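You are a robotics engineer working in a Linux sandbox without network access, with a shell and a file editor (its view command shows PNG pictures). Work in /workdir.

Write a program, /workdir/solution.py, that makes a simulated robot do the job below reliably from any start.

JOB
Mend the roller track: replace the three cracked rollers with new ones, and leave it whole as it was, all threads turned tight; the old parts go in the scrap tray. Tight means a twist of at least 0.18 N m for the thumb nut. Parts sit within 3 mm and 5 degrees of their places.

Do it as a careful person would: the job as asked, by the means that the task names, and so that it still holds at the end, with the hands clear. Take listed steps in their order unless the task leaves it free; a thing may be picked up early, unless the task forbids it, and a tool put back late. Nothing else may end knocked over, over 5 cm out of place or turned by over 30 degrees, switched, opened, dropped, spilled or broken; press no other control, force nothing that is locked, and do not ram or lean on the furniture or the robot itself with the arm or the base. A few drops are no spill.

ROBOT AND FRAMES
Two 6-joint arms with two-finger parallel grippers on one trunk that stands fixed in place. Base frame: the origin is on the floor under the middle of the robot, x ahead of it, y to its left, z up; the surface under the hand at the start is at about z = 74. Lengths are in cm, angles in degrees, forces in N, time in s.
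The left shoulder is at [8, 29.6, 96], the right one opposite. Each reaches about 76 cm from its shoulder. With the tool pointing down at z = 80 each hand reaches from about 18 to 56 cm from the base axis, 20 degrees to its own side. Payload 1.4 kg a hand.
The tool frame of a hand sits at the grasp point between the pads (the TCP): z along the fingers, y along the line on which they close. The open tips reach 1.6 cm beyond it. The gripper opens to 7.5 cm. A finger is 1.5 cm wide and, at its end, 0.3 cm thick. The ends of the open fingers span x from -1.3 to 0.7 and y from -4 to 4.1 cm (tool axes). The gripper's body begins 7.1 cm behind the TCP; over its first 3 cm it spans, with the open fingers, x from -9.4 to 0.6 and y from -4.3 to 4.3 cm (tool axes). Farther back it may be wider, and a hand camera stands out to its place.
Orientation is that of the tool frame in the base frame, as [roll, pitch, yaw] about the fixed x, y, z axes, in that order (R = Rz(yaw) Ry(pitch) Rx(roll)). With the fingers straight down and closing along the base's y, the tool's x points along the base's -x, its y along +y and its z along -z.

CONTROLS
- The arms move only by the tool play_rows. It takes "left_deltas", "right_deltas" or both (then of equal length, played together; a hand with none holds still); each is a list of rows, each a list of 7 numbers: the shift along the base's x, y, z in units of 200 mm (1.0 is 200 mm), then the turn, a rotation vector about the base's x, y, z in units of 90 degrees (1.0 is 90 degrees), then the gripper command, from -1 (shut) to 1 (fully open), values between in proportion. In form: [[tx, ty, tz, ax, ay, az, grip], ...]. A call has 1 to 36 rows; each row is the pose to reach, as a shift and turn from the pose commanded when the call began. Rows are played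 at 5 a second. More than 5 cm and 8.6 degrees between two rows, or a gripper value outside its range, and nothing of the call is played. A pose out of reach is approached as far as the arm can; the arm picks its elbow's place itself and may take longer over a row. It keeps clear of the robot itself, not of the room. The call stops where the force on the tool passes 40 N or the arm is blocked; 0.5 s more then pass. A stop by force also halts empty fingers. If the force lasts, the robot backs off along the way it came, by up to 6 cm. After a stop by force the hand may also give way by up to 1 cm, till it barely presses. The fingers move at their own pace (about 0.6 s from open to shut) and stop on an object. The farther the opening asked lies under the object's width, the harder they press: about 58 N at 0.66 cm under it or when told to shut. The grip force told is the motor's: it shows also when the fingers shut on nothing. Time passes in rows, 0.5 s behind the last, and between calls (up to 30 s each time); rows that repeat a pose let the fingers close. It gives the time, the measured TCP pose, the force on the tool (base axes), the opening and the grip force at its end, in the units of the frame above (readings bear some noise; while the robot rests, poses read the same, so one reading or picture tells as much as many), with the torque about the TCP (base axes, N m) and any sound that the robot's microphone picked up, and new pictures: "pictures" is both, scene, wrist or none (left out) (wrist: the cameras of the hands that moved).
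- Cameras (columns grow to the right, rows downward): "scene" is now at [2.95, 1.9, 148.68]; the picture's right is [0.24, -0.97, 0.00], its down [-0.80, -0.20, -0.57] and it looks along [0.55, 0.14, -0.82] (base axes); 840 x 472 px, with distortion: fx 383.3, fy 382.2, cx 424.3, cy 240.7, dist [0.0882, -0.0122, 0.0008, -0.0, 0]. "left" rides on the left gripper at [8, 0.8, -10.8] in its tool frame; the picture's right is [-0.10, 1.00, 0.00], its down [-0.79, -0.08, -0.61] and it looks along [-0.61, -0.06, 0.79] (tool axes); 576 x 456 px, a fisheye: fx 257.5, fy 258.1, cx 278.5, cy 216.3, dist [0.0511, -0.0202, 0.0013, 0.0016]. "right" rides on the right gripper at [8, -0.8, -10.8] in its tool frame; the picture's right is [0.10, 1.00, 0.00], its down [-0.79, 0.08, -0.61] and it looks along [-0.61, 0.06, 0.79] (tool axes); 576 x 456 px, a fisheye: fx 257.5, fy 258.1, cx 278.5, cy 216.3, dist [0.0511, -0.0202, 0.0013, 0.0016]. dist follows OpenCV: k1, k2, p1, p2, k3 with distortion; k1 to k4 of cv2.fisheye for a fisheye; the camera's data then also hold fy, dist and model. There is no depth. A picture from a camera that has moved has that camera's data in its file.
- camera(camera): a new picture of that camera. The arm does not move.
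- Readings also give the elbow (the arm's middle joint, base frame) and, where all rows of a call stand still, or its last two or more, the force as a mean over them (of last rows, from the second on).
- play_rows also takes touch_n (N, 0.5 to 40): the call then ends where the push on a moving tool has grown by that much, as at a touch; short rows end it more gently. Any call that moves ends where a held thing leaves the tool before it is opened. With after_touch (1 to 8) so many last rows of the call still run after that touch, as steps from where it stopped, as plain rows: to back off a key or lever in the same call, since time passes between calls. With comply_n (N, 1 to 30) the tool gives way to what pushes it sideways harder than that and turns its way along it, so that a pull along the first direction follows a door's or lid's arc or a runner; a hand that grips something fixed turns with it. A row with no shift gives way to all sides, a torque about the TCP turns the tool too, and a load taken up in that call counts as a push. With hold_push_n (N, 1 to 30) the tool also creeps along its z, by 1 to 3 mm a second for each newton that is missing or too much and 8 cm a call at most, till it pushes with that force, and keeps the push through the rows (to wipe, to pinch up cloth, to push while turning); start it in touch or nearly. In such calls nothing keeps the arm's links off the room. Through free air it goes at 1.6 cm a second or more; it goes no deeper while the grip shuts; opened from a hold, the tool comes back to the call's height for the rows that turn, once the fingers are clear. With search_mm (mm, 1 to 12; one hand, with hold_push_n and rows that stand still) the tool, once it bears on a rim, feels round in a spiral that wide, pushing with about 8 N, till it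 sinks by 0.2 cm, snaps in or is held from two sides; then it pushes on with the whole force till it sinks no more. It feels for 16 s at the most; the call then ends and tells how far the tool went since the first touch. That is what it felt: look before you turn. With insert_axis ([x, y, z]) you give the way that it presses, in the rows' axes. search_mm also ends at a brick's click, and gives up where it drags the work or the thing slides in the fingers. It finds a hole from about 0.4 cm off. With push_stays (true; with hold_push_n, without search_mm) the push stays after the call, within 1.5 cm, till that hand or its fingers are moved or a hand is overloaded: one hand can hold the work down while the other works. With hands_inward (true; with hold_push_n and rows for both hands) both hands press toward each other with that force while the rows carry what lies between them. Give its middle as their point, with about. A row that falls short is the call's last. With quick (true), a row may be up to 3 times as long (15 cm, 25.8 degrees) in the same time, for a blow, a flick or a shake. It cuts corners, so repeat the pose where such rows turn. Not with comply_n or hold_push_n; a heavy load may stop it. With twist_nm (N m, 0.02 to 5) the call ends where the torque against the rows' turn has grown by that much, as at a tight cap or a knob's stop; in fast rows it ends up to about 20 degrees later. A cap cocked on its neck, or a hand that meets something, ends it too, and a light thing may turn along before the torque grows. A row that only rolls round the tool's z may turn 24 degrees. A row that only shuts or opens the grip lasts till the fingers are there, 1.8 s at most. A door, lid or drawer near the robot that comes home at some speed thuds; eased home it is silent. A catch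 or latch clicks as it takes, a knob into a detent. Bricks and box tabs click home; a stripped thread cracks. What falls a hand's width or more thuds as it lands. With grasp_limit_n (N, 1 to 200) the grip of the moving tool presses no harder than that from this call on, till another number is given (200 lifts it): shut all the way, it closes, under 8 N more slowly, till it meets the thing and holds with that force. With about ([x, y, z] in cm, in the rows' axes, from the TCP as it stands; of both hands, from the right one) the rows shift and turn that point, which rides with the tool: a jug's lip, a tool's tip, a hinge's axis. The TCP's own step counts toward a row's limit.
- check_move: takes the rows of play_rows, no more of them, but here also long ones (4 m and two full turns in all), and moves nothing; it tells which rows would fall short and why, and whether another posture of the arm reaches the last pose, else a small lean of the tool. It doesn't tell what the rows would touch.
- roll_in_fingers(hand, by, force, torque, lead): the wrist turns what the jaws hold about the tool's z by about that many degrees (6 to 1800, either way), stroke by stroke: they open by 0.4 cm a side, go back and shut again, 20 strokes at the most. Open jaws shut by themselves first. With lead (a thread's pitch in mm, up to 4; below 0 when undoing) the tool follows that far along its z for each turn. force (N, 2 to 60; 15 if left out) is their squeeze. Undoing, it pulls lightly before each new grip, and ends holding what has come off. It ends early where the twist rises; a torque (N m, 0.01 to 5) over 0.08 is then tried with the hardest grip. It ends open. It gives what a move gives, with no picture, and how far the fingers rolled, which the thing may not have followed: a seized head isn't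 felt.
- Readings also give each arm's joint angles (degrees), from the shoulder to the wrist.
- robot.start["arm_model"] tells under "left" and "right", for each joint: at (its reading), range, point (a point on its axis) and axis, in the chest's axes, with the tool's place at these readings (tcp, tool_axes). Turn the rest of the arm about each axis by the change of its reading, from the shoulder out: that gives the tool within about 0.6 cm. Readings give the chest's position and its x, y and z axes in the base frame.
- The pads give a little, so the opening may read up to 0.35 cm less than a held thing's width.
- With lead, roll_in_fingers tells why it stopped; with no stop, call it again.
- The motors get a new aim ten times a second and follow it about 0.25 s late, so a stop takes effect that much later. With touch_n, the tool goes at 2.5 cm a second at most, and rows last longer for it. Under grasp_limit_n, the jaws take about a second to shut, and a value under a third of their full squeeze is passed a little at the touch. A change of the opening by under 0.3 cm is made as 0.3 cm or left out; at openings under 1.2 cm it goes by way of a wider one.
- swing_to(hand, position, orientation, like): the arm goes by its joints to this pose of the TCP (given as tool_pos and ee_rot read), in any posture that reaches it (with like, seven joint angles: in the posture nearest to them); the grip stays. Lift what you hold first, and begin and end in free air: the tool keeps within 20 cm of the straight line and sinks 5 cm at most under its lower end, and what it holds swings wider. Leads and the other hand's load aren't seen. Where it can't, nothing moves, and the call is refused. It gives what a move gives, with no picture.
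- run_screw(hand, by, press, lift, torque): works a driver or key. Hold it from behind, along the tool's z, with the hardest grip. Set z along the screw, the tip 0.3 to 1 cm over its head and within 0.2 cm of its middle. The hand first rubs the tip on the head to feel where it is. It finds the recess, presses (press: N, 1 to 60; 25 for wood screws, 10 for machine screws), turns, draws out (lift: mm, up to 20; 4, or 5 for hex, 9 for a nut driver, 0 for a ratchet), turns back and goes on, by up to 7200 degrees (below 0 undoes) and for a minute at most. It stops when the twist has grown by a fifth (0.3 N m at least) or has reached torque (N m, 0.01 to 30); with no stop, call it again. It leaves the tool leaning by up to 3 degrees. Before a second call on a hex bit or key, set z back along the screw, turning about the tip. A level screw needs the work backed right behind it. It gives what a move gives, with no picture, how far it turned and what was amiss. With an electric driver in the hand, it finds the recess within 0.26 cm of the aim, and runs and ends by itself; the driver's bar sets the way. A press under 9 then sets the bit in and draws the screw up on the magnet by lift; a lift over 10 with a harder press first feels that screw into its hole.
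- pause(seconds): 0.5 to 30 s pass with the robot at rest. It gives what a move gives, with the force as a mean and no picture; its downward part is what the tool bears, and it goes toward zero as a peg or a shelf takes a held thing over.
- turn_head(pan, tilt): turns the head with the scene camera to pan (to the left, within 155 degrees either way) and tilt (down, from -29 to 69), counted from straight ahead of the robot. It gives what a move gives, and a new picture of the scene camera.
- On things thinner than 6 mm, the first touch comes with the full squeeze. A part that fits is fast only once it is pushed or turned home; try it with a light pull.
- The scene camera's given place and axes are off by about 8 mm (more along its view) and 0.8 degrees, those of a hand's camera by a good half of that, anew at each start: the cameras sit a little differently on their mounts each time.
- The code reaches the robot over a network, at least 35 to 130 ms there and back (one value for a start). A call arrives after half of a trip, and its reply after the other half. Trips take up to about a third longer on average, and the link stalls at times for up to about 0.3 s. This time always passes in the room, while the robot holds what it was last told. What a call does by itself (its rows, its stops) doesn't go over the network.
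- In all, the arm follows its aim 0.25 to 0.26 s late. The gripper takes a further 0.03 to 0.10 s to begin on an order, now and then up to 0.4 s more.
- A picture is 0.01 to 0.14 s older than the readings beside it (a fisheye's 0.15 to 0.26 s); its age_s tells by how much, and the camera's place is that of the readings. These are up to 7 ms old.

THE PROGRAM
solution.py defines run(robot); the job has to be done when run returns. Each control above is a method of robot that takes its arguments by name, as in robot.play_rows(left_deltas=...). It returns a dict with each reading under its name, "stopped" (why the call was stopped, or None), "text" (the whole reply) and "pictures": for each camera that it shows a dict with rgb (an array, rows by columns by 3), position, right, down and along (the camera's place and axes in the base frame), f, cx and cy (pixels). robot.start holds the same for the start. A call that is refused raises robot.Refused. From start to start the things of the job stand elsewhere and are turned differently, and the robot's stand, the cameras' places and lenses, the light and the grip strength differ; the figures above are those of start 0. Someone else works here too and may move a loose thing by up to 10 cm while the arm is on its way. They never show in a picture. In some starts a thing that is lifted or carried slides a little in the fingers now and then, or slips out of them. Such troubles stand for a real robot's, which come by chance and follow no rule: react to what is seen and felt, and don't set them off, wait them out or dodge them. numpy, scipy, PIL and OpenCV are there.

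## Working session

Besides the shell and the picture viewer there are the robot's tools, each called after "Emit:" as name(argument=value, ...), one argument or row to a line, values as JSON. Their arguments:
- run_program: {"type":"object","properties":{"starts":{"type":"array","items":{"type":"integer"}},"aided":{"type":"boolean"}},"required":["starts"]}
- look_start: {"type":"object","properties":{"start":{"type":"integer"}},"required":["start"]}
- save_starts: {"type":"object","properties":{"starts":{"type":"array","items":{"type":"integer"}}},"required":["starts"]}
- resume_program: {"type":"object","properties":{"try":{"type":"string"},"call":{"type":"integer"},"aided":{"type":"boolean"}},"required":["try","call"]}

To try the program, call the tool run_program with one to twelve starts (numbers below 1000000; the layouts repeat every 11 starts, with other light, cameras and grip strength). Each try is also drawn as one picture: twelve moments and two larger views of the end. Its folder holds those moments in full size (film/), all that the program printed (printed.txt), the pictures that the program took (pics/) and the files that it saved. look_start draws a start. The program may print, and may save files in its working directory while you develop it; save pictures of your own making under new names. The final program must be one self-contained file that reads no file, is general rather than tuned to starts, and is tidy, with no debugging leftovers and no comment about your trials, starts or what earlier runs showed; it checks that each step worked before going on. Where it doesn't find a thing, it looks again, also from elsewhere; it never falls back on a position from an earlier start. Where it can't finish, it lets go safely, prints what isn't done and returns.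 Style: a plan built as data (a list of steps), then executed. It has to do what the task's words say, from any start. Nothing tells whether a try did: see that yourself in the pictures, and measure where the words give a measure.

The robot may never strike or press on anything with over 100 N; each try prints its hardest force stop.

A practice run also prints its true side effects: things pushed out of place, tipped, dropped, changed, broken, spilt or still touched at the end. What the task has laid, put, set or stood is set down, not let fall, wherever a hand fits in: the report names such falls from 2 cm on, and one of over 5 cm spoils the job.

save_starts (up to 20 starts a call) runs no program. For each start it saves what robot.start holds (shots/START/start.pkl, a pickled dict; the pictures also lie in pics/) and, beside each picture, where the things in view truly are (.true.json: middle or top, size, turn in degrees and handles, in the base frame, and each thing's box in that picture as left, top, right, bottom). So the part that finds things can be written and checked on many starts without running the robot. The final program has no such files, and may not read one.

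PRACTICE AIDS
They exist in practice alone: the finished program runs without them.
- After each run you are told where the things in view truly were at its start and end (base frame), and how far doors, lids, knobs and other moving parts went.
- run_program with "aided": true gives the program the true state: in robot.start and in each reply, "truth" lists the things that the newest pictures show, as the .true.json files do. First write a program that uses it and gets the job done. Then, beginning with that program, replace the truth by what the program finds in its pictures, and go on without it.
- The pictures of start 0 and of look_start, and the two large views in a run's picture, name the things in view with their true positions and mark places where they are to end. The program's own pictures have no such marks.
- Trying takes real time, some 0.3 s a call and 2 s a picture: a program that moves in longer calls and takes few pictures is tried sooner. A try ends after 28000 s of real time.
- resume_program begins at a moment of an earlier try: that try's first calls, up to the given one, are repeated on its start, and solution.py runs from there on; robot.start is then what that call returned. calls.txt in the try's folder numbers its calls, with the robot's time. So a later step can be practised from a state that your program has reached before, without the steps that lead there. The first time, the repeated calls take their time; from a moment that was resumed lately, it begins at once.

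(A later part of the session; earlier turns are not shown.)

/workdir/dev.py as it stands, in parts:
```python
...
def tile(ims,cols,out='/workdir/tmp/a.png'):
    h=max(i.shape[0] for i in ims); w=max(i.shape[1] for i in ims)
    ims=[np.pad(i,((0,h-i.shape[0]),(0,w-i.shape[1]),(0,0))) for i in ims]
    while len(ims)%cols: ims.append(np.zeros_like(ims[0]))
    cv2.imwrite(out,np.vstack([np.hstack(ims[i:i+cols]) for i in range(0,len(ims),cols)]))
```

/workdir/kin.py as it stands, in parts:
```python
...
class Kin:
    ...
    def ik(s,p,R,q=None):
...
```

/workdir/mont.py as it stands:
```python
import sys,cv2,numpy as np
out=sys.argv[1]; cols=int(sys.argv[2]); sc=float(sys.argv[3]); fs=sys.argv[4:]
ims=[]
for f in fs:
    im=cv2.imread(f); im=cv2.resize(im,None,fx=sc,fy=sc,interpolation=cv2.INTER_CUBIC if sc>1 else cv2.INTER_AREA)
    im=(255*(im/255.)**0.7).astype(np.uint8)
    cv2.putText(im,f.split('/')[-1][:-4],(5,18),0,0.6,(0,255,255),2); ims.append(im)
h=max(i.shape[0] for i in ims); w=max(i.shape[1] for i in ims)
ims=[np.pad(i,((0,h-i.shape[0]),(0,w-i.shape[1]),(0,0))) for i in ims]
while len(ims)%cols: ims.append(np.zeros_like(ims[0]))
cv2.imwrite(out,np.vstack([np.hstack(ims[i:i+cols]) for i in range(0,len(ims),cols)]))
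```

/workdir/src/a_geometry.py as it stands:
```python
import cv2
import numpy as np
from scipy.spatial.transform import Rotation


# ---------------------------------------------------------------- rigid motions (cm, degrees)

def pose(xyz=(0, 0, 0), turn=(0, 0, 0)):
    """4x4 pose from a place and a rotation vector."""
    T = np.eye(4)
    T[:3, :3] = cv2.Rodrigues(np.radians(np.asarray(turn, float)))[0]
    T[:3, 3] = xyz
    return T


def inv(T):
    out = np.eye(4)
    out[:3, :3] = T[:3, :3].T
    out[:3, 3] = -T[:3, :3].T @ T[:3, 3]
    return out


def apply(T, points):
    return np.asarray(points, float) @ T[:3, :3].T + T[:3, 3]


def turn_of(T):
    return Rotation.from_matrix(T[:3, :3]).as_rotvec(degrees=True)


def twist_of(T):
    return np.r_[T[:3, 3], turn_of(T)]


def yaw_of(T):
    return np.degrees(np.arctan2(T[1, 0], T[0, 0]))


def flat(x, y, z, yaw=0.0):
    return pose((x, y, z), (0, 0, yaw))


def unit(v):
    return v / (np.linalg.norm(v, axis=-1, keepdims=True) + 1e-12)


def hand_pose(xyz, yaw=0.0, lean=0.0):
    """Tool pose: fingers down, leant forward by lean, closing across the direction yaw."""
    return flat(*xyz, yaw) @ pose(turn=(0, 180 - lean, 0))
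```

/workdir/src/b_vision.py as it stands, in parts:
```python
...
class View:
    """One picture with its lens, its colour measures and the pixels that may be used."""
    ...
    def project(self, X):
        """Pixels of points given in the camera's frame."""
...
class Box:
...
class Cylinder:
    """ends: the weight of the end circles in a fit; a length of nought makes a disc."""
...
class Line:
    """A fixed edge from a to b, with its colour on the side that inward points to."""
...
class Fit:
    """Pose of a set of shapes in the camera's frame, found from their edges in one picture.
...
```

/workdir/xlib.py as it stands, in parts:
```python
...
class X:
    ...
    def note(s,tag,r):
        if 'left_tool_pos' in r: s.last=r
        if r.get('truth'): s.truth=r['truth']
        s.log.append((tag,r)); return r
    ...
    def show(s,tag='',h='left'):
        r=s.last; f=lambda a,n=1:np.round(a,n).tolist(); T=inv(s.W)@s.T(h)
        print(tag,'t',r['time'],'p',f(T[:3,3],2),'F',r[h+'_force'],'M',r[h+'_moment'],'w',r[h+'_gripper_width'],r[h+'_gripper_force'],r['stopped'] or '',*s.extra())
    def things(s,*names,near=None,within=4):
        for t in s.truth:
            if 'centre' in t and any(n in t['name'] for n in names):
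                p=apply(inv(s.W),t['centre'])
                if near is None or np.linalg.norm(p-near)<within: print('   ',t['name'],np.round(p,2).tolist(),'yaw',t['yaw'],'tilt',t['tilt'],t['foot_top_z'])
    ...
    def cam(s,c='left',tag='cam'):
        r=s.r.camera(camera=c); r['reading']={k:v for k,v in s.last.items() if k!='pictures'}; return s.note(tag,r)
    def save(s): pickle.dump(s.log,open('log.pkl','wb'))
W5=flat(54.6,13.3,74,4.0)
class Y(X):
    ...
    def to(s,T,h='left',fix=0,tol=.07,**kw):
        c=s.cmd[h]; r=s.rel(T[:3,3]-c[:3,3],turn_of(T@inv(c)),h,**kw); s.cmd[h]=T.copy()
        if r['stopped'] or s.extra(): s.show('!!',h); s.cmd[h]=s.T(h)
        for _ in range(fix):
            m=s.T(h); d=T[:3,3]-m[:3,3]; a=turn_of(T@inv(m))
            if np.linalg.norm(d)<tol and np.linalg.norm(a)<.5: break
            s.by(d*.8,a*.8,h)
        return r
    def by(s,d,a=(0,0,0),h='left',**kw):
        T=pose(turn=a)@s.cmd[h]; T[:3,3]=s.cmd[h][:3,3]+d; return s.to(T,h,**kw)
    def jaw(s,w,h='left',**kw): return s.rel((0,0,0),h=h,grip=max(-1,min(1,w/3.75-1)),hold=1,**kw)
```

View /workdir/tmp/a.png

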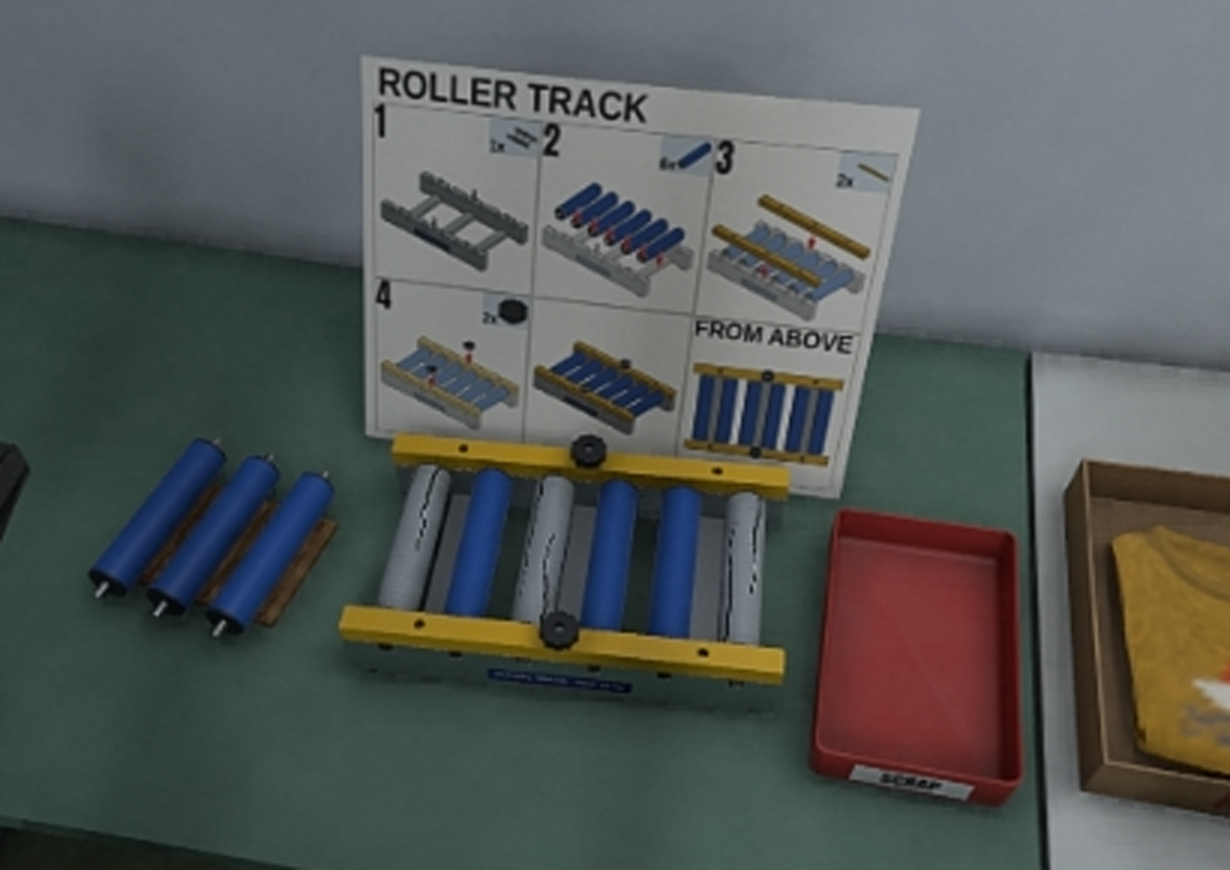

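```bash
cd /workdir && cat >> xlib.py <<'E'
JJ=[0,1,3,4,5,6]
class Z(Y):
    def jac(s,h):
        st=s.r.start; m=st['arm_model'][h]; c=np.array(st['chest position']); q=np.array(s.last[h+'_joint angles'])[JJ]
        at=np.array(m['at'])[JJ]; pt=np.array(m['point'])[JJ]+c; ax=unit(np.array(m['axis'])[JJ]); tcp=np.array(m['tcp'])+c
        T=np.eye(4); P=[];A=[]
        for i in range(6):
            P.append(apply(T,pt[i])); A.append(T[:3,:3]@ax[i]); T=T@pose(pt[i])@pose(turn=ax[i]*(q[i]-at[i]))@pose(-pt[i])
        P=np.array(P);A=np.array(A); return np.vstack([np.cross(A,apply(T,tcp)-P).T*np.pi/180,A.T])
    def settle(s,h='left',k=1.):
        d=k*s.jac(h)@(np.array([.2,.5,-.45,.25,-.22,.24]))
        return s.note('settle',s.r.play_rows(**{h+'_deltas':[[*(a*d[:3]/20),*(a*d[3:]/90),s.grip[h]] for a in [2,-1.8,1.5,-1.2,.9,-.6,.3,0,0]]}))
    def at(s,T,h='left',**kw):
        s.to(T,h,**kw); return s.settle(h)
E
cat > exp8.py <<'E'
def run(robot):
    x=Z(robot); W=x.W=W5
    x.to(W@hand_pose((-17,22,12),0)); x.at(W@hand_pose((-17,22,3),0))
    x.to(W@hand_pose((-17,22,1.6),0),step=.5); x.show('down'); x.jaw(5); x.by((0,0,6))
    x.to(W@hand_pose((-8.7,0,13),0))
    x.at(W@hand_pose((-8.7,0,11),-90)); x.jaw(3.6)
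    x.at(W@hand_pose((-8.7,0,6.8),-90),step=1.5); x.show('bar'); x.cam(); x.jaw(0,grasp_limit_n=50); x.show('shut'); x.cam()
    for k in range(4):
        x.by((0,0,1)); x.show('lift'); x.cam(); x.things('bar',near=(-8.7,0,7))
        if x.last['left_force'][2]<-9: print('stuck'); x.save(); return
    x.to(W@hand_pose((-19,0,11),-90)); x.cam(); x.at(W@hand_pose((-19,0,3.2),-90)); x.cam(); x.things('bar')
    x.to(W@hand_pose((-19,0,1.8),-90),step=.5); x.show('down'); x.jaw(5); x.by((0,0,9)); x.cam(); x.things('bar')
    x.jaw(7.5)
    for p,yaw,lean in [((-8.7,0,13),-90,0),((-8.7,0,11),0,0),((-8.7,10,9),0,0),((-8.7,10,9),0,25),((-7,13,10),-60,10),((-3,13,10),0,30),((3,10,10),0,35)]:
        x.at(W@hand_pose(p,yaw,lean)); x.cam()
    x.to(W@hand_pose((-4,13,12),0,25))
    x.save()
E
cat src/a_geometry.py src/b_vision.py xlib.py exp8.py > solution.py
```

```text
(no output)
```

Emit:
resume_program(
  try="006_start5",
  call=138,
  aided=true,
)

```text
start 5: the program ran to its end; ended at 302 s after 55 calls; force stops 0; side effects: none; picture: runs/010_start5/film.png
truly, at the start (base frame, cm): track frame middle [54.6, 13.3, 77.6], turned -86.0 degrees; blue roller middle [53.8, 48.0, 76.4], turned -100.0 degrees; blue roller middle [54.0, 21.1, 78.0], turned -86.0 degrees; blue roller middle [52.9, 42.9, 76.4], turned -100.0 degrees; blue roller middle [54.8, 10.7, 78.0], turned -86.0 degrees; blue roller middle [55.2, 5.5, 78.0], turned -86.0 degrees; blue roller middle [52.1, 37.8, 76.4], turned -100.0 degrees; guide bar middle [45.9, 12.7, 79.4], turned -86.0 degrees; guide bar middle [63.3, 13.9, 79.4], turned -86.0 degrees; thumb nut middle [45.9, 12.7, 80.9], turned -86.0 degrees; thumb nut middle [63.3, 13.9, 80.9], turned -86.0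 degrees; cracked roller middle [53.6, 26.3, 78.0], turned -86.0 degrees; cracked roller middle [54.4, 15.9, 78.0], turned -86.0 degrees; cracked roller middle [55.5, 0.4, 78.0], turned -86.0 degrees; scrap top [52.8, -13.3, 74.4], turned -90.0 degrees; scrap tray middle [52.8, -13.3, 76.0], turned -90.0 degrees
truly, at the end (base frame, cm): track frame middle [54.5, 13.3, 77.6], turned -86.0 degrees; blue roller middle [53.8, 48.0, 76.4], turned -100.0 degrees; blue roller middle [53.9, 21.1, 78.0], turned -86.0 degrees; blue roller middle [52.9, 42.9, 76.4], turned -100.0 degrees; blue roller middle [54.7, 10.7, 78.0], turned -86.0 degrees; blue roller middle [55.1, 5.6, 78.0], turned -85.0 degrees; blue roller middle [52.1, 37.8, 76.4], turned -100.0 degrees; guide bar middle [35.7, 11.9, 74.8], turned -85.0 degrees; guide bar middle [63.2, 13.9, 79.4], turned -86.0 degrees; thumb nut middle [36.9, 33.8, 74.7], turned 104.0 degrees; thumb nut middle [63.2, 13.9, 80.9], turned -85.0 degrees; cracked roller middle [53.4, 26.3, 78.0], turned -85.0 degrees; cracked roller middle [54.3, 15.9, 78.0], turned -86.0 degrees; cracked roller middle [55.5, 0.4, 78.0], turned -86.0 degrees; scrap top [52.8, -13.3, 74.4], turned -90.0 degrees; roller rest middle [52.9, 42.8, 74.6], turned -100.0 degrees
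down t 234.1 p [-16.73, 22.09, 2.17] F [0.9, -0.4, 0.7] M [0.0, -0.02, 0.01] w 2.88 26.5 
bar t 250.3 p [-8.52, 0.05, 7.28] F [-0.4, 0.7, -0.3] M [-0.01, 0.01, 0.02] w 3.61 0.1 
shut t 251.7 p [-8.65, 0.09, 7.3] F [-0.2, -0.6, 0.2] M [-0.04, 0.01, 0.03] w 1.96 52.9 
lift t 252.8 p [-8.75, 0.11, 7.53] F [-0.9, 1.0, -1.3] M [-0.01, 0.0, -0.01] w 1.96 52.6 
    guide bar [-8.82, 0.02, 5.6] yaw -85.0 tilt 1 [78.8, 80.5]
lift t 253.9 p [-8.7, 0.14, 8.46] F [2.0, -0.4, -1.2] M [-0.03, -0.03, 0.04] w 1.96 52.8 
    guide bar [-8.82, 0.02, 6.5] yaw -85.0 tilt 1 [79.6, 81.3]
lift t 255.1 p [-8.72, 0.09, 9.37] F [0.7, -0.3, -1.5] M [-0.02, -0.01, 0.01] w 1.96 52.8 
    guide bar [-8.83, -0.08, 7.5] yaw -85.0 tilt 1 [80.6, 82.3]
lift t 256.2 p [-8.74, 0.1, 10.44] F [-0.2, 0.5, -1.6] M [0.02, 0.0, -0.02] w 1.96 53.1 
    guide bar [-8.82, 0.02, 8.5] yaw -85.0 tilt 1 [81.6, 83.4]
    guide bar [-19.14, 0.04, 1.5] yaw -85.0 tilt 0 [74.7, 76.3]
    guide bar [8.62, -0.0, 5.4] yaw -86.0 tilt 0 [78.6, 80.2]
down t 263.4 p [-18.9, -0.05, 2.65] F [-0.8, 1.2, 3.1] M [-0.08, -0.03, -0.03] w 1.96 53.3 
    guide bar [-18.95, -0.08, 0.8] yaw -85.0 tilt 0 [74.0, 75.6]
    guide bar [8.62, -0.0, 5.4] yaw -86.0 tilt 0 [78.6, 80.2]
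```

```bash
cd /workdir && ls runs/010_start5/pics/*.png | tail -9 && python3 mont.py tmp/a.png 2 1.4 $(ls runs/010_start5/pics/*left.png | tail -7 | head -6)
```

```text
runs/010_start5/pics/198_left.png
runs/010_start5/pics/203_left.png
runs/010_start5/pics/207_left.png
runs/010_start5/pics/210_left.png
runs/010_start5/pics/214_left.png
runs/010_start5/pics/217_left.png
runs/010_start5/pics/220_left.png
runs/010_start5/pics/223_left.png
runs/010_start5/pics/227_left.png
```

View /workdir/tmp/a.png

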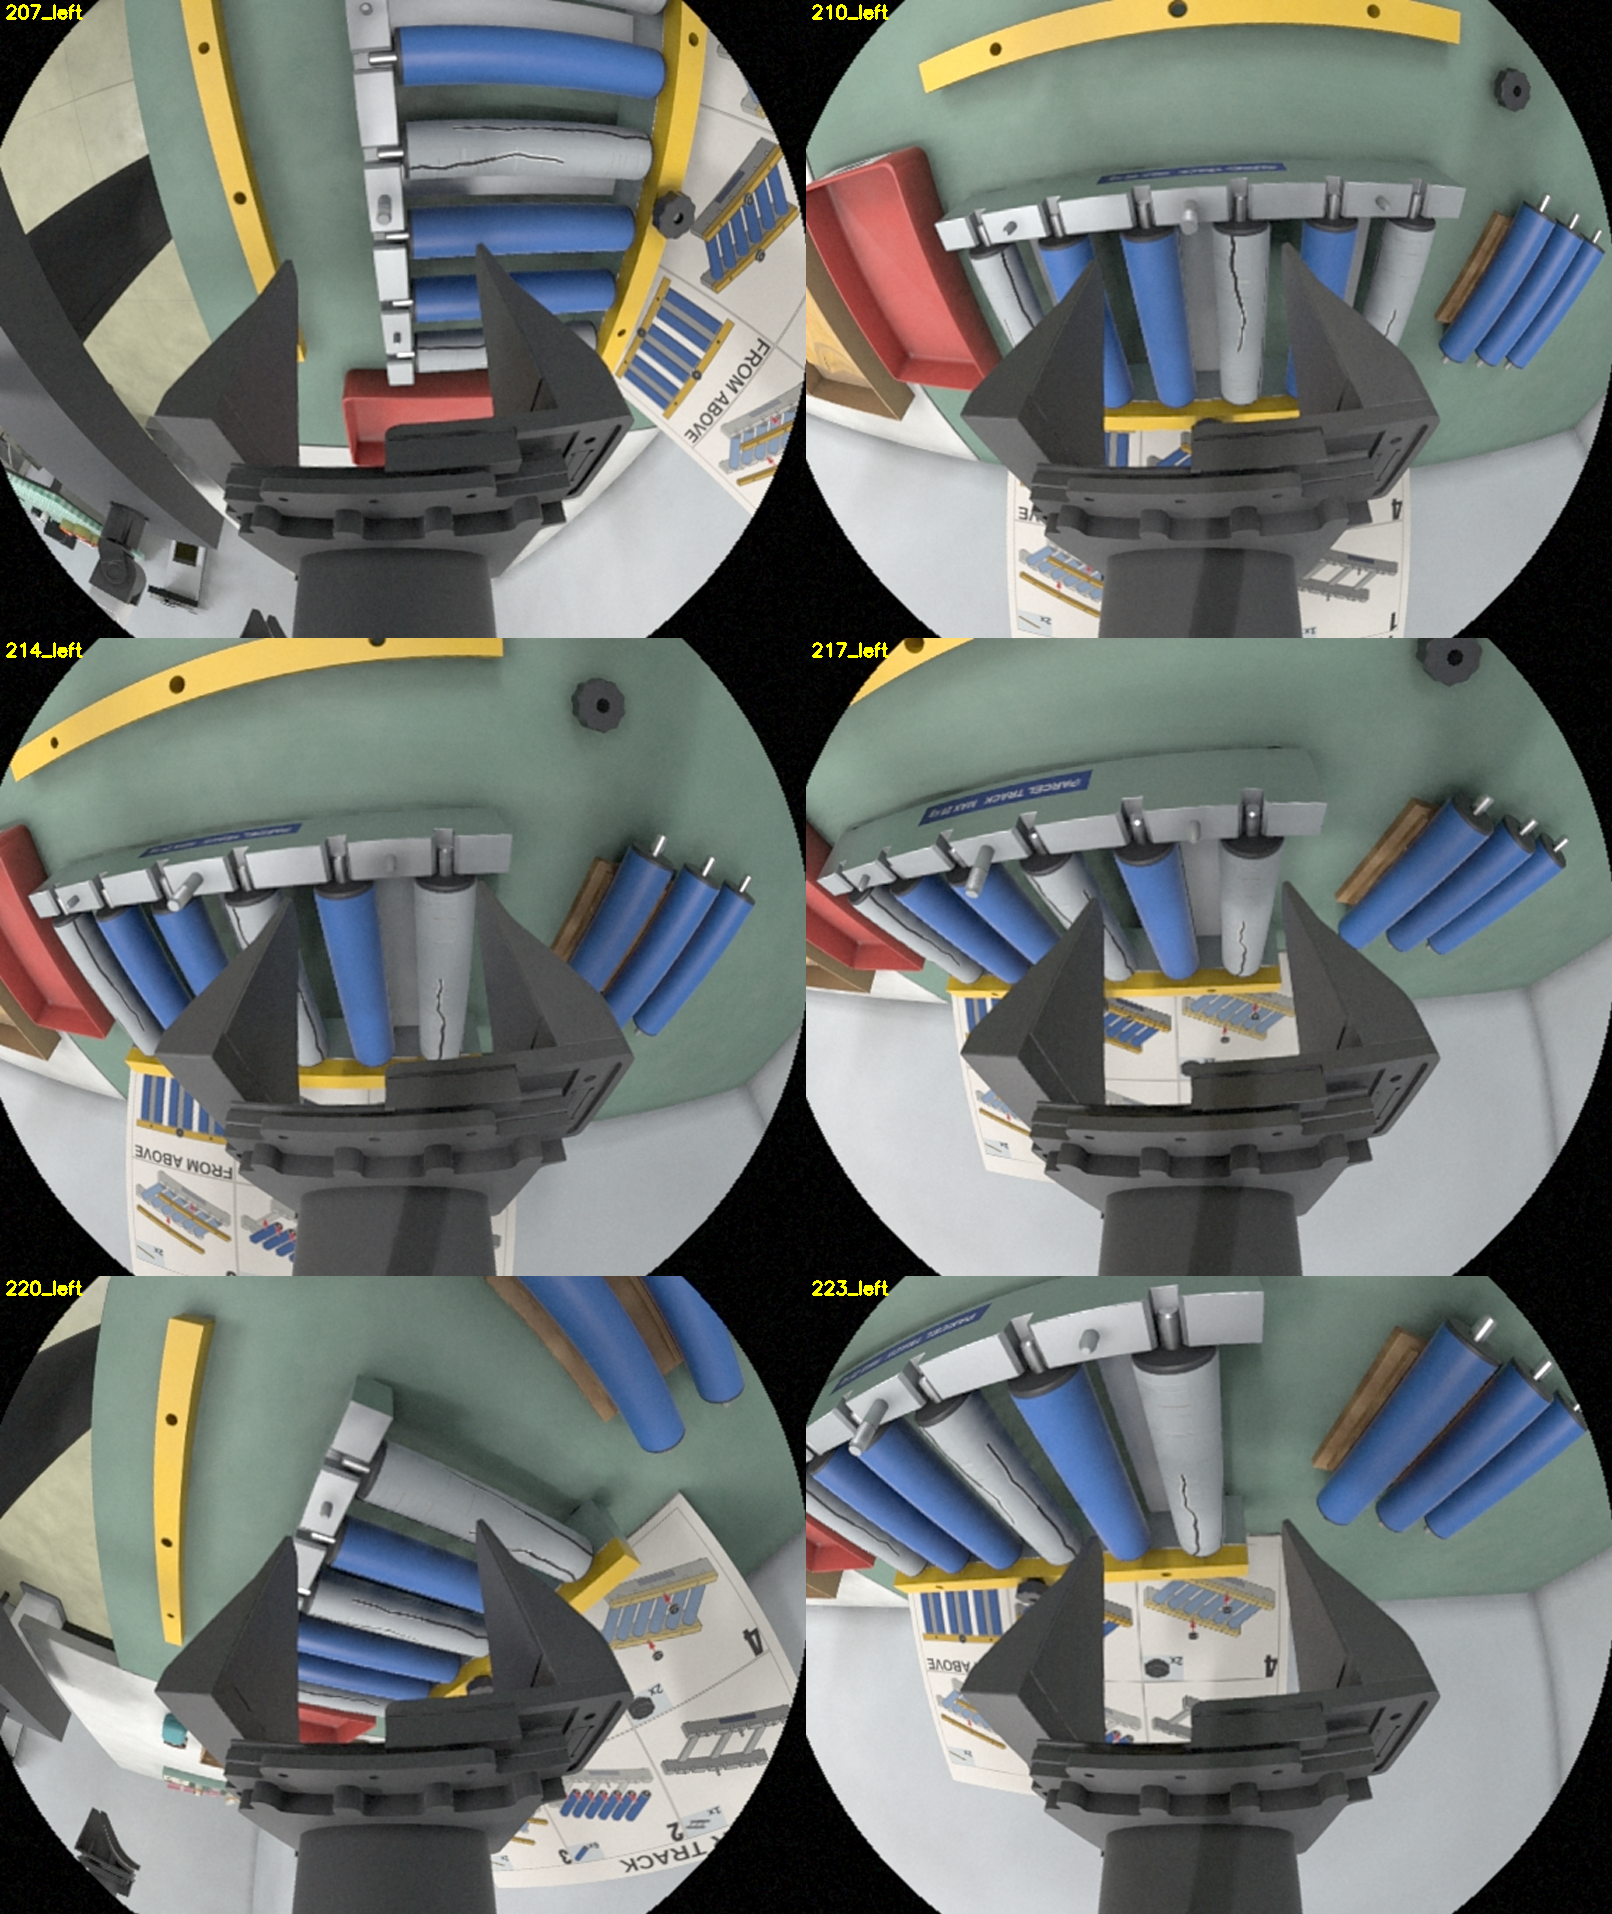

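```bash
cd /workdir && python3 - <<'E'
from dev import *
P='/workdir/runs/010_start5/pics/'
def c(n,x,y,w,h,s): return cv2.resize(cv2.imread(P+n+'_left.png')[y:y+h,x:x+w],None,fx=s,fy=s,interpolation=cv2.INTER_CUBIC)
tile([c('223',170,0,170,90,5),c('217',210,70,170,90,5),c('214',100,125,170,90,5),c('207',220,0,170,170,5)[:450],c('220',190,60,170,90,5),c('210',180,0,170,90,5)],2)
E
```

```text
(no output)
```

View /workdir/tmp/a.png

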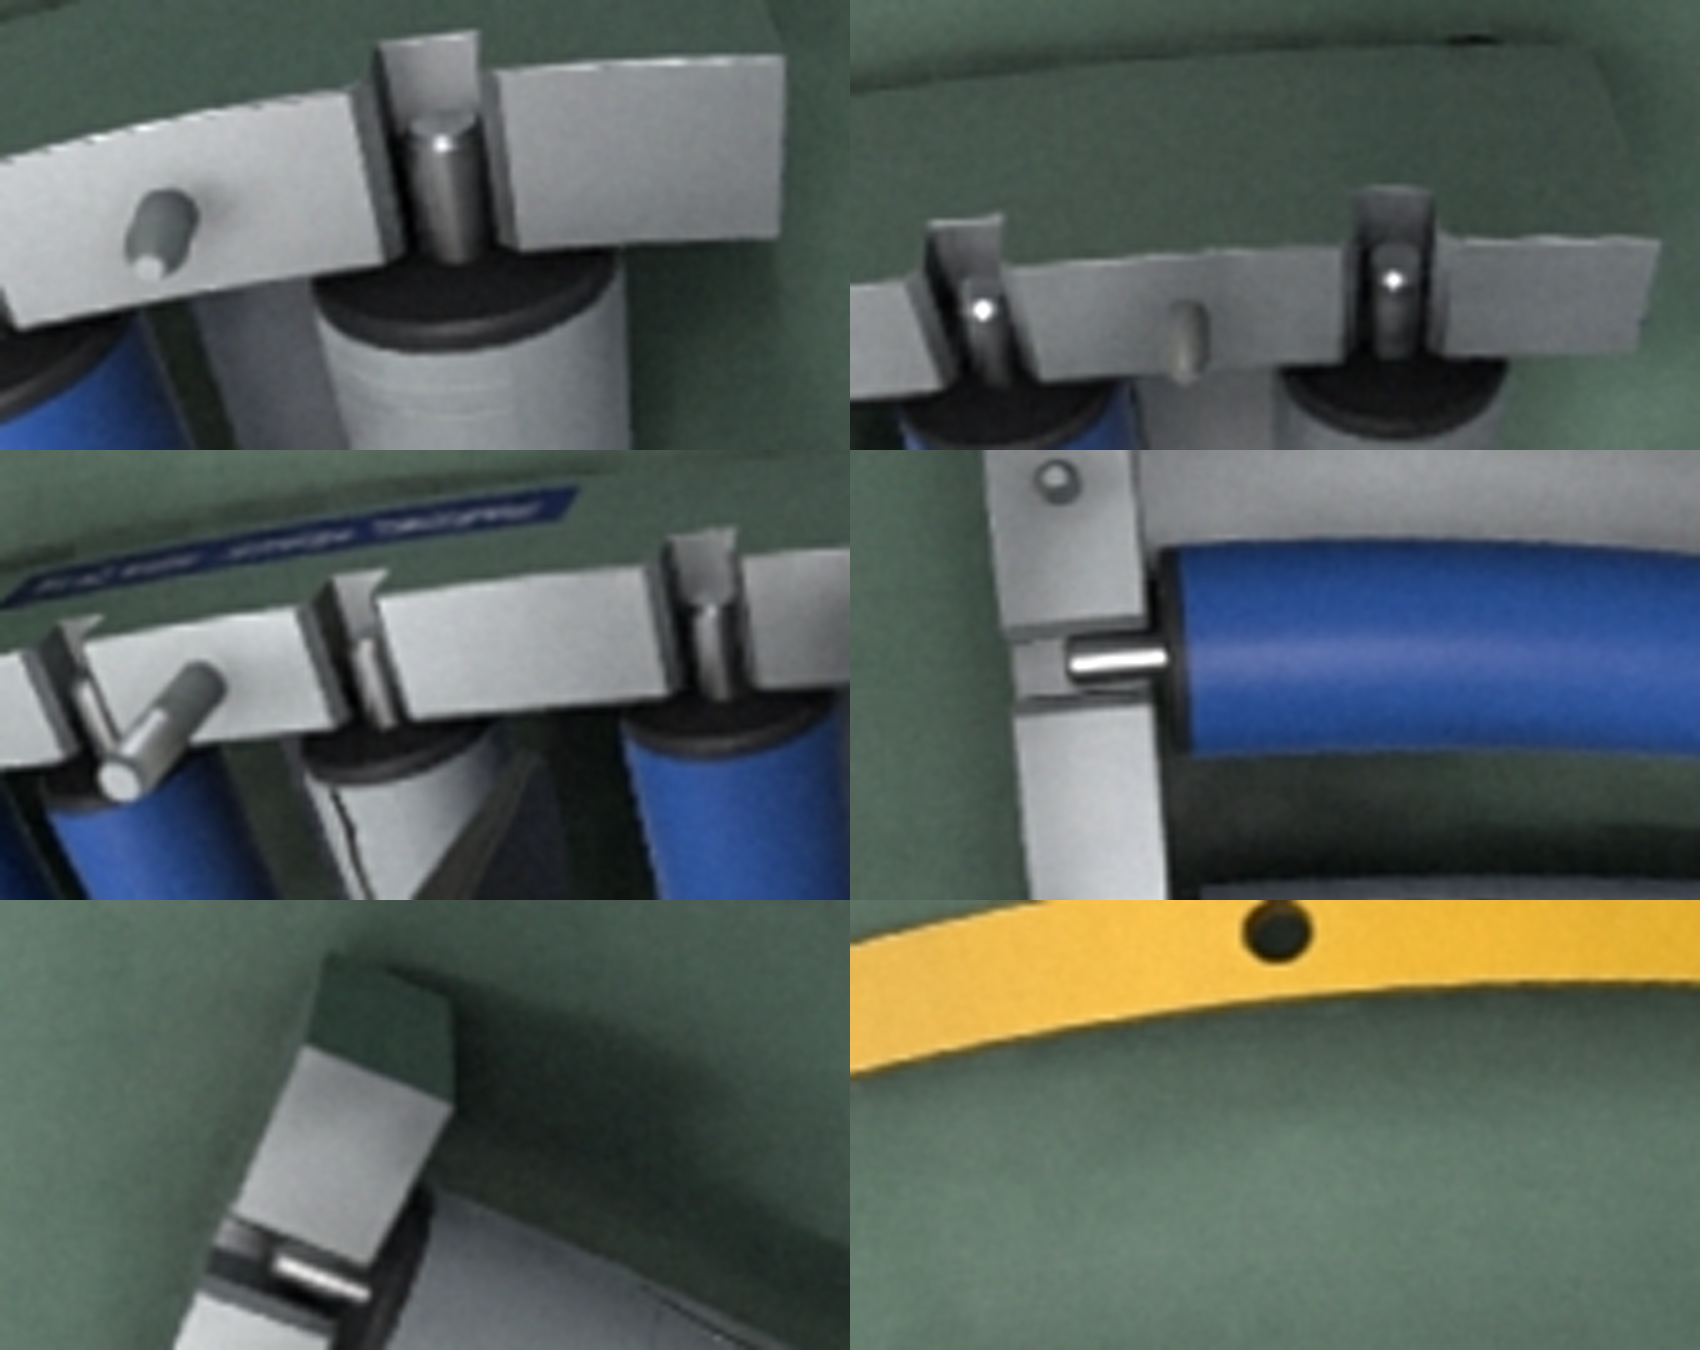

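```bash
cd /workdir && cat > m1.py <<'E'
from dev import *
L=pickle.load(open('runs/010_start5/log.pkl','rb'))
cams=[r for t,r in L if t=='cam'][-7:]
W=flat(54.5,13.3,74,4.3)
def track():
    S=[Box((8.7,0,5.4),(2,32.4,1.6),'yellow'),Box((8.7,0,2.3),(2,32.4,4.6)),Box((-8.7,0,2.3),(2,32.4,4.6))]
    for x,i in((-9.7,1),(-7.7,-1)):
        ys=[-16.2]+[y+d for y in (-13,-7.8,-2.6,2.6,7.8,13) for d in (-.9,.9)]+[16.2]
        if i==1:
          for a,b in zip(ys[::2],ys[1::2]): S.append(Line((x,a,4.6),(x,b,4.6),(i,0,0),'light'))
    for k,y in enumerate((13,7.8,2.6,-2.6,-7.8,-13)):
        S.append(Cylinder((0,y,4),0,1.6,15,'light' if k in (0,2,5) else 'blue',.3 if k in (0,2,5) else 1,ends=False))
    return S
F=[]
for r in cams:
    v=View(r['pictures']['left'])
    cv2.fillPoly(v.free,[np.array([[205,180],[222,200],[225,325],[280,300],[345,295],[335,165],[355,165],[480,300],[480,456],[95,456],[95,300]])],0)
    g=inv(v.read)@W
    fs=[Fit(v,track(),g,[3,3,3,8,8,8],reaches=(25,20,15,10,6,4,3,2.5,2),begin=pose(turn=d)@g) for d in [(0,0,0),(3,0,0),(-3,0,0),(0,4,0),(0,-4,0)]]
    f=max(fs,key=lambda f:f.count); F.append((v,f)); print(f.count,f.share,np.sqrt(np.diag(f.covariance)))
def rect(v,T,o,a,b,na,nb,s=100):
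    u,w=np.meshgrid(np.arange(int(na*s))/s,np.arange(int(nb*s))/s)
    P=np.array(o)+u[...,None]*a+w[...,None]*b
    im=cv2.remap(v.lens['rgb'][:,:,::-1].copy(),v.project(apply(T,P)).astype(np.float32),None,cv2.INTER_CUBIC)
    im=(255*(im/255)**.7).astype(np.uint8)
    for k in np.arange(0,na,.5): im[::6,int(k*s)]=(0,0,255) if k%1==0 else (255,100,0)
    for k in np.arange(0,nb,.5): im[int(k*s),::6]=(0,0,255) if k%1==0 else (255,100,0)
    return im
if __name__=='__main__':
    ims=[rect(F[5][0],F[5][1].T,(-10,9,4.6),(0,1,0),(1,0,0),8,3.5),rect(F[3][0],F[3][1].T,(-9.7,9,6),(0,1,0),(0,0,-1),8,3.5),
     rect(F[0][0],F[0][1].T,(-10,5,4.),(0,1,0),(1,0,0),8,3.5),rect(F[3][0],F[3][1].T,(-8.7,9,6.5),(0,1,0),(0,0,-1),8,3.5),
     rect(F[2][0],F[2][1].T,(-8.7,-4,8),(0,1,0),(0,0,-1),8,3.5),rect(F[5][0],F[5][1].T,(-8.7,9,6.5),(0,1,0),(0,0,-1),8,3.5)]
    tile(ims,2)
E
python3 m1.py
```

```text
301 0.9307692307692308 [0.03 0.03 0.04 0.26 0.38 0.14]
210 0.8241816261879621 [0.05 0.03 0.05 0.36 0.3  0.18]
251 0.8764678252700806 [0.06 0.04 0.06 0.27 0.41 0.14]
299 0.8541963015647226 [0.06 0.03 0.03 0.13 0.18 0.15]
217 0.929242329367565 [0.11 0.07 0.05 0.19 0.43 0.34]
310 0.8417941585535466 [0.04 0.03 0.03 0.12 0.16 0.13]
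269 0.8378812199036922 [0.06 0.02 0.03 0.11 0.28 0.15]
```

View /workdir/tmp/a.png

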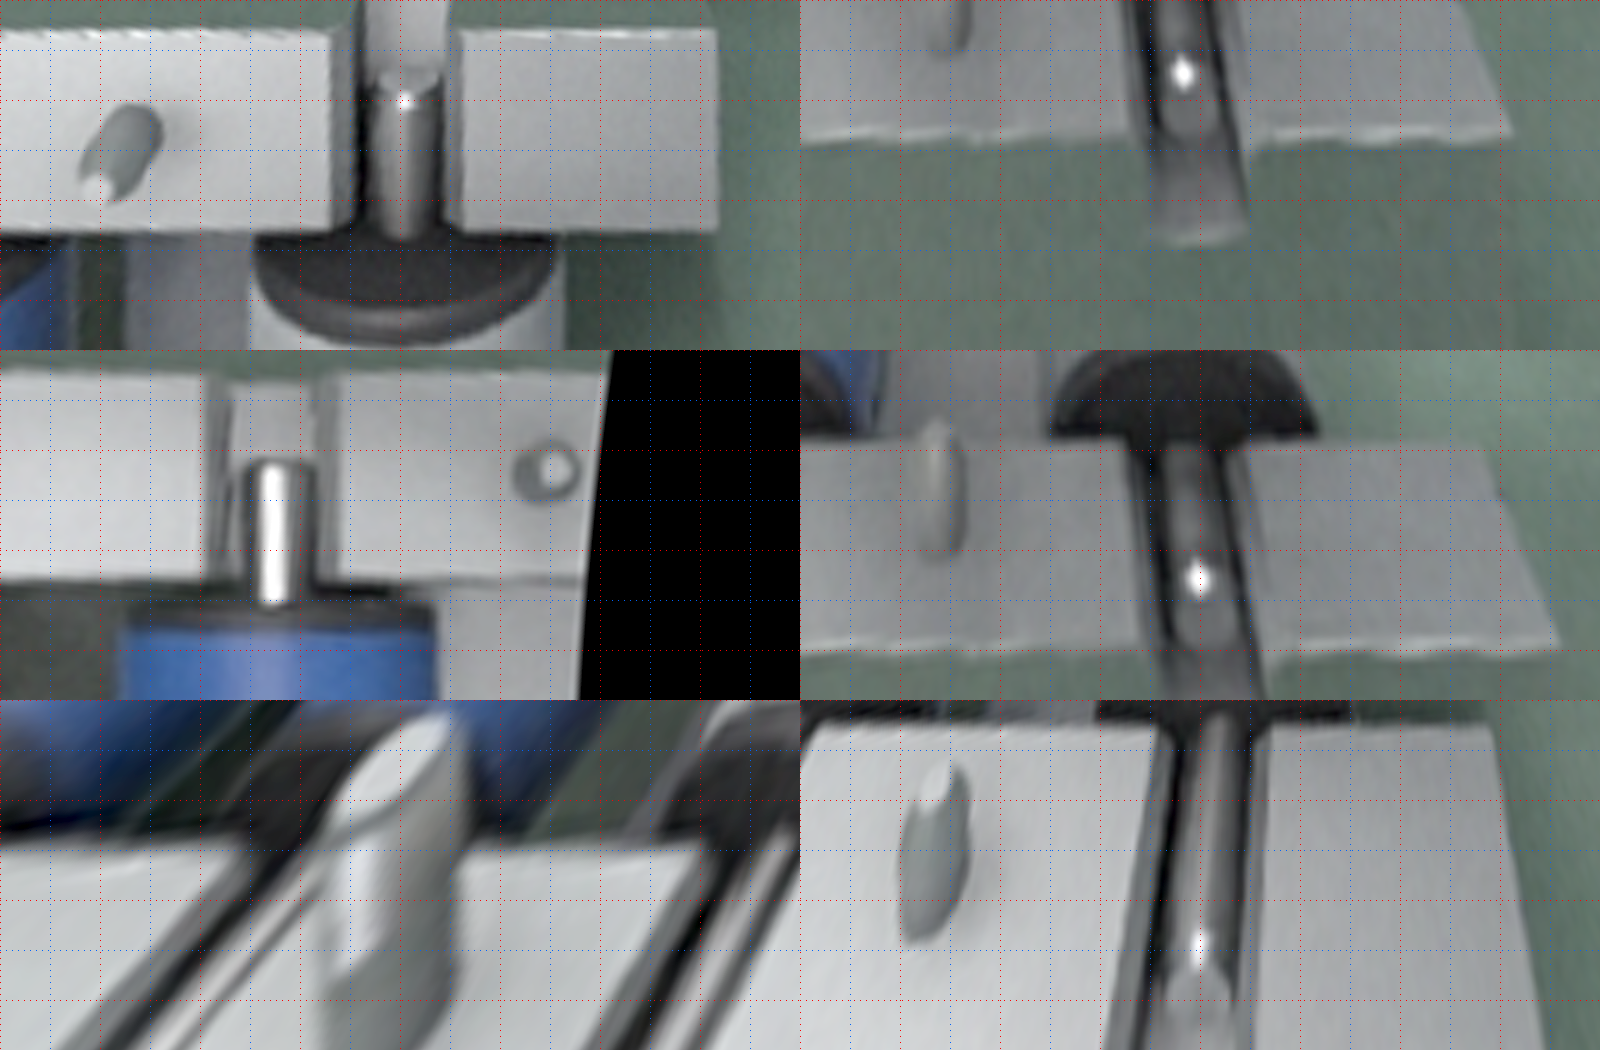

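```bash
cd /workdir && cat > r1.py <<'E'
from dev import *
from kin import Kin
for st in range(11):
    s=pickle.load(open(f'shots/{st}/start.pkl','rb')); k=Kin(s,'left')
    T={t['name']:t for c in ('scene','left','right') for t in json.load(open(f'shots/{st}/pics/000_{c}.true.json'))['things']}
    c=T['track frame']; W=flat(*c['centre'][:2],74,c['yaw']+90); tr=T['scrap']['top']; re=T.get('roller rest')
    def el(G):
        q,e=k.ik(G[:3,3],G[:3,:3]); return int(q[2]) if e<.05 else -1
    print(st,np.round(W[:2,3],1),c['yaw']+90,'tray',tr[:2],'rest',re and (re['centre'][:2],re['yaw']+90),s['chest position'])
    print('   slot-13',[(gx,l,el(W@pose((7.7,-13,4),(0,12,0))@hand_pose((-8.9+gx,0,0),0,l)),el(W@hand_pose((gx,-13,4),0,l)),el(W@hand_pose((gx,-13,12),0,l-12))) for gx in (-3,-4.5) for l in (30,35,40)])
    for yaw,roll in((0,0),(0,-15),(-10,-15)):
        print('   tray',yaw,roll,[el(flat(tr[0]-1,tr[1]+dy,76,yaw)@pose(turn=(roll,0,0))@hand_pose((-4.5,0,0),0,38)) for dy in (3.3,0,-3.3)],end='')
    print()
print(k.rng)
E
python3 r1.py; python3 mont.py tmp/a.png 3 0.7 $(for i in 0 1 2 3 4 5 6 7 8 9 10 11; do echo shots/$i/pics/000_scene.png; done)
```

```text
0 [54.3 12.7] 6.0 tray [52.8, -13.3] rest ([43.8, 41.6], 24.0) [0.01, 0.0, 96.01]
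   slot-13 [(-3, 30, 26, 58, -1), (-3, 35, 45, 66, 18), (-3, 40, 56, 73, 43), (-4.5, 30, 39, 64, -1), (-4.5, 35, 52, 71, 37), (-4.5, 40, 61, 78, 50)]
   tray 0 0 [59, 40, -1]   tray 0 -15 [79, 68, 54]   tray -10 -15 [83, 73, 61]
1 [55.5 19.2] 4.0 tray [57.8, -8.3] rest ([48.9, 46.4], -5.0) [-0.01, 0.01, 96.01]
   slot-13 [(-3, 30, 54, 74, 38), (-3, 35, 64, 82, 53), (-3, 40, 73, 88, 63), (-4.5, 30, 61, 80, 48), (-4.5, 35, 70, 86, 60), (-4.5, 40, 78, 92, 69)]
   tray 0 0 [61, 46, -1]   tray 0 -15 [78, 69, 56]   tray -10 -15 [81, 72, 61]
2 [53.8 13.7] 10.0 tray [52.8, -13.3] rest None [-0.02, 0.0, 96.01]
   slot-13 [(-3, 30, 25, 57, -1), (-3, 35, 44, 65, 13), (-3, 40, 55, 72, 41), (-4.5, 30, 38, 62, -1), (-4.5, 35, 51, 70, 35), (-4.5, 40, 60, 76, 49)]
   tray 0 0 [59, 40, -1]   tray 0 -15 [79, 68, 53]   tray -10 -15 [83, 73, 61]
3 [53.1 19.4] 6.0 tray [52.8, -8.3] rest None [0.0, 0.01, 96.0]
   slot-13 [(-3, 30, 64, 81, 51), (-3, 35, 72, 87, 62), (-3, 40, 79, 93, 71), (-4.5, 30, 69, 85, 59), (-4.5, 35, 77, 91, 68), (-4.5, 40, 84, 97, 76)]
   tray 0 0 [78, 66, 51]   tray 0 -15 [92, 84, 74]   tray -10 -15 [95, 87, 78]
4 [53.7 13.9] 6.0 tray [52.8, -13.3] rest ([43.9, 43.8], 31.0) [-0.0, 0.01, 96.01]
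   slot-13 [(-3, 30, 41, 64, -1), (-3, 35, 53, 72, 38), (-3, 40, 63, 79, 51), (-4.5, 30, 49, 70, 31), (-4.5, 35, 59, 77, 47), (-4.5, 40, 68, 83, 58)]
   tray 0 0 [59, 40, -1]   tray 0 -15 [79, 68, 54]   tray -10 -15 [83, 73, 61]
5 [54.6 13.3] 4.0 tray [52.8, -13.3] rest None [0.02, -0.01, 96.01]
   slot-13 [(-3, 30, 35, 62, -1), (-3, 35, 50, 70, 32), (-3, 40, 60, 77, 48), (-4.5, 30, 45, 68, 21), (-4.5, 35, 57, 75, 43), (-4.5, 40, 66, 81, 55)]
   tray 0 0 [59, 40, -1]   tray 0 -15 [79, 68, 54]   tray -10 -15 [83, 73, 61]
6 [54.3 14. ] 4.0 tray [52.8, -13.3] rest ([40.8, 41.2], 7.0) [0.0, -0.0, 95.99]
   slot-13 [(-3, 30, 41, 65, -1), (-3, 35, 54, 73, 39), (-3, 40, 64, 80, 52), (-4.5, 30, 50, 71, 32), (-4.5, 35, 60, 78, 48), (-4.5, 40, 69, 84, 59)]
   tray 0 0 [59, 40, -1]   tray 0 -15 [79, 68, 54]   tray -10 -15 [83, 73, 61]
7 [54.8 12.6] 5.0 tray [52.8, -13.3] rest None [0.01, 0.0, 96.01]
   slot-13 [(-3, 30, 21, 57, -1), (-3, 35, 43, 66, -1), (-3, 40, 55, 73, 41), (-4.5, 30, 37, 63, -1), (-4.5, 35, 51, 71, 35), (-4.5, 40, 61, 77, 49)]
   tray 0 0 [59, 40, -1]   tray 0 -15 [79, 68, 54]   tray -10 -15 [83, 73, 61]
8 [54.5 13.6] 1.0 tray [52.8, -13.3] rest ([49.3, 44.4], 28.0) [-0.0, 0.02, 96.01]
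   slot-13 [(-3, 30, 45, 68, -1), (-3, 35, 57, 75, 42), (-3, 40, 66, 82, 55), (-4.5, 30, 53, 73, 37), (-4.5, 35, 63, 80, 51), (-4.5, 40, 71, 86, 62)]
   tray 0 0 [59, 40, -1]   tray 0 -15 [79, 68, 53]   tray -10 -15 [83, 73, 61]
9 [53.4 18.4] 7.0 tray [52.8, -8.3] rest None [-0.01, -0.01, 96.01]
   slot-13 [(-3, 30, 58, 76, 44), (-3, 35, 67, 83, 56), (-3, 40, 75, 89, 66), (-4.5, 30, 64, 81, 53), (-4.5, 35, 72, 87, 63), (-4.5, 40, 79, 93, 71)]
   tray 0 0 [78, 66, 51]   tray 0 -15 [92, 84, 74]   tray -10 -15 [95, 87, 78]
10 [53.9 13.4] 9.0 tray [52.8, -13.3] rest ([46.0, 43.6], -5.0) [-0.02, 0.01, 96.01]
   slot-13 [(-3, 30, 25, 57, -1), (-3, 35, 44, 65, 13), (-3, 40, 55, 72, 41), (-4.5, 30, 38, 63, -1), (-4.5, 35, 51, 70, 35), (-4.5, 40, 60, 76, 49)]
   tray 0 0 [59, 40, -1]   tray 0 -15 [79, 68, 53]   tray -10 -15 [83, 73, 61]
[[-148.  173.]
 [ -88.  118.]
 [   2.  175.]
 [ -88.   88.]
 [   2.  178.]
 [-118.  118.]]
```

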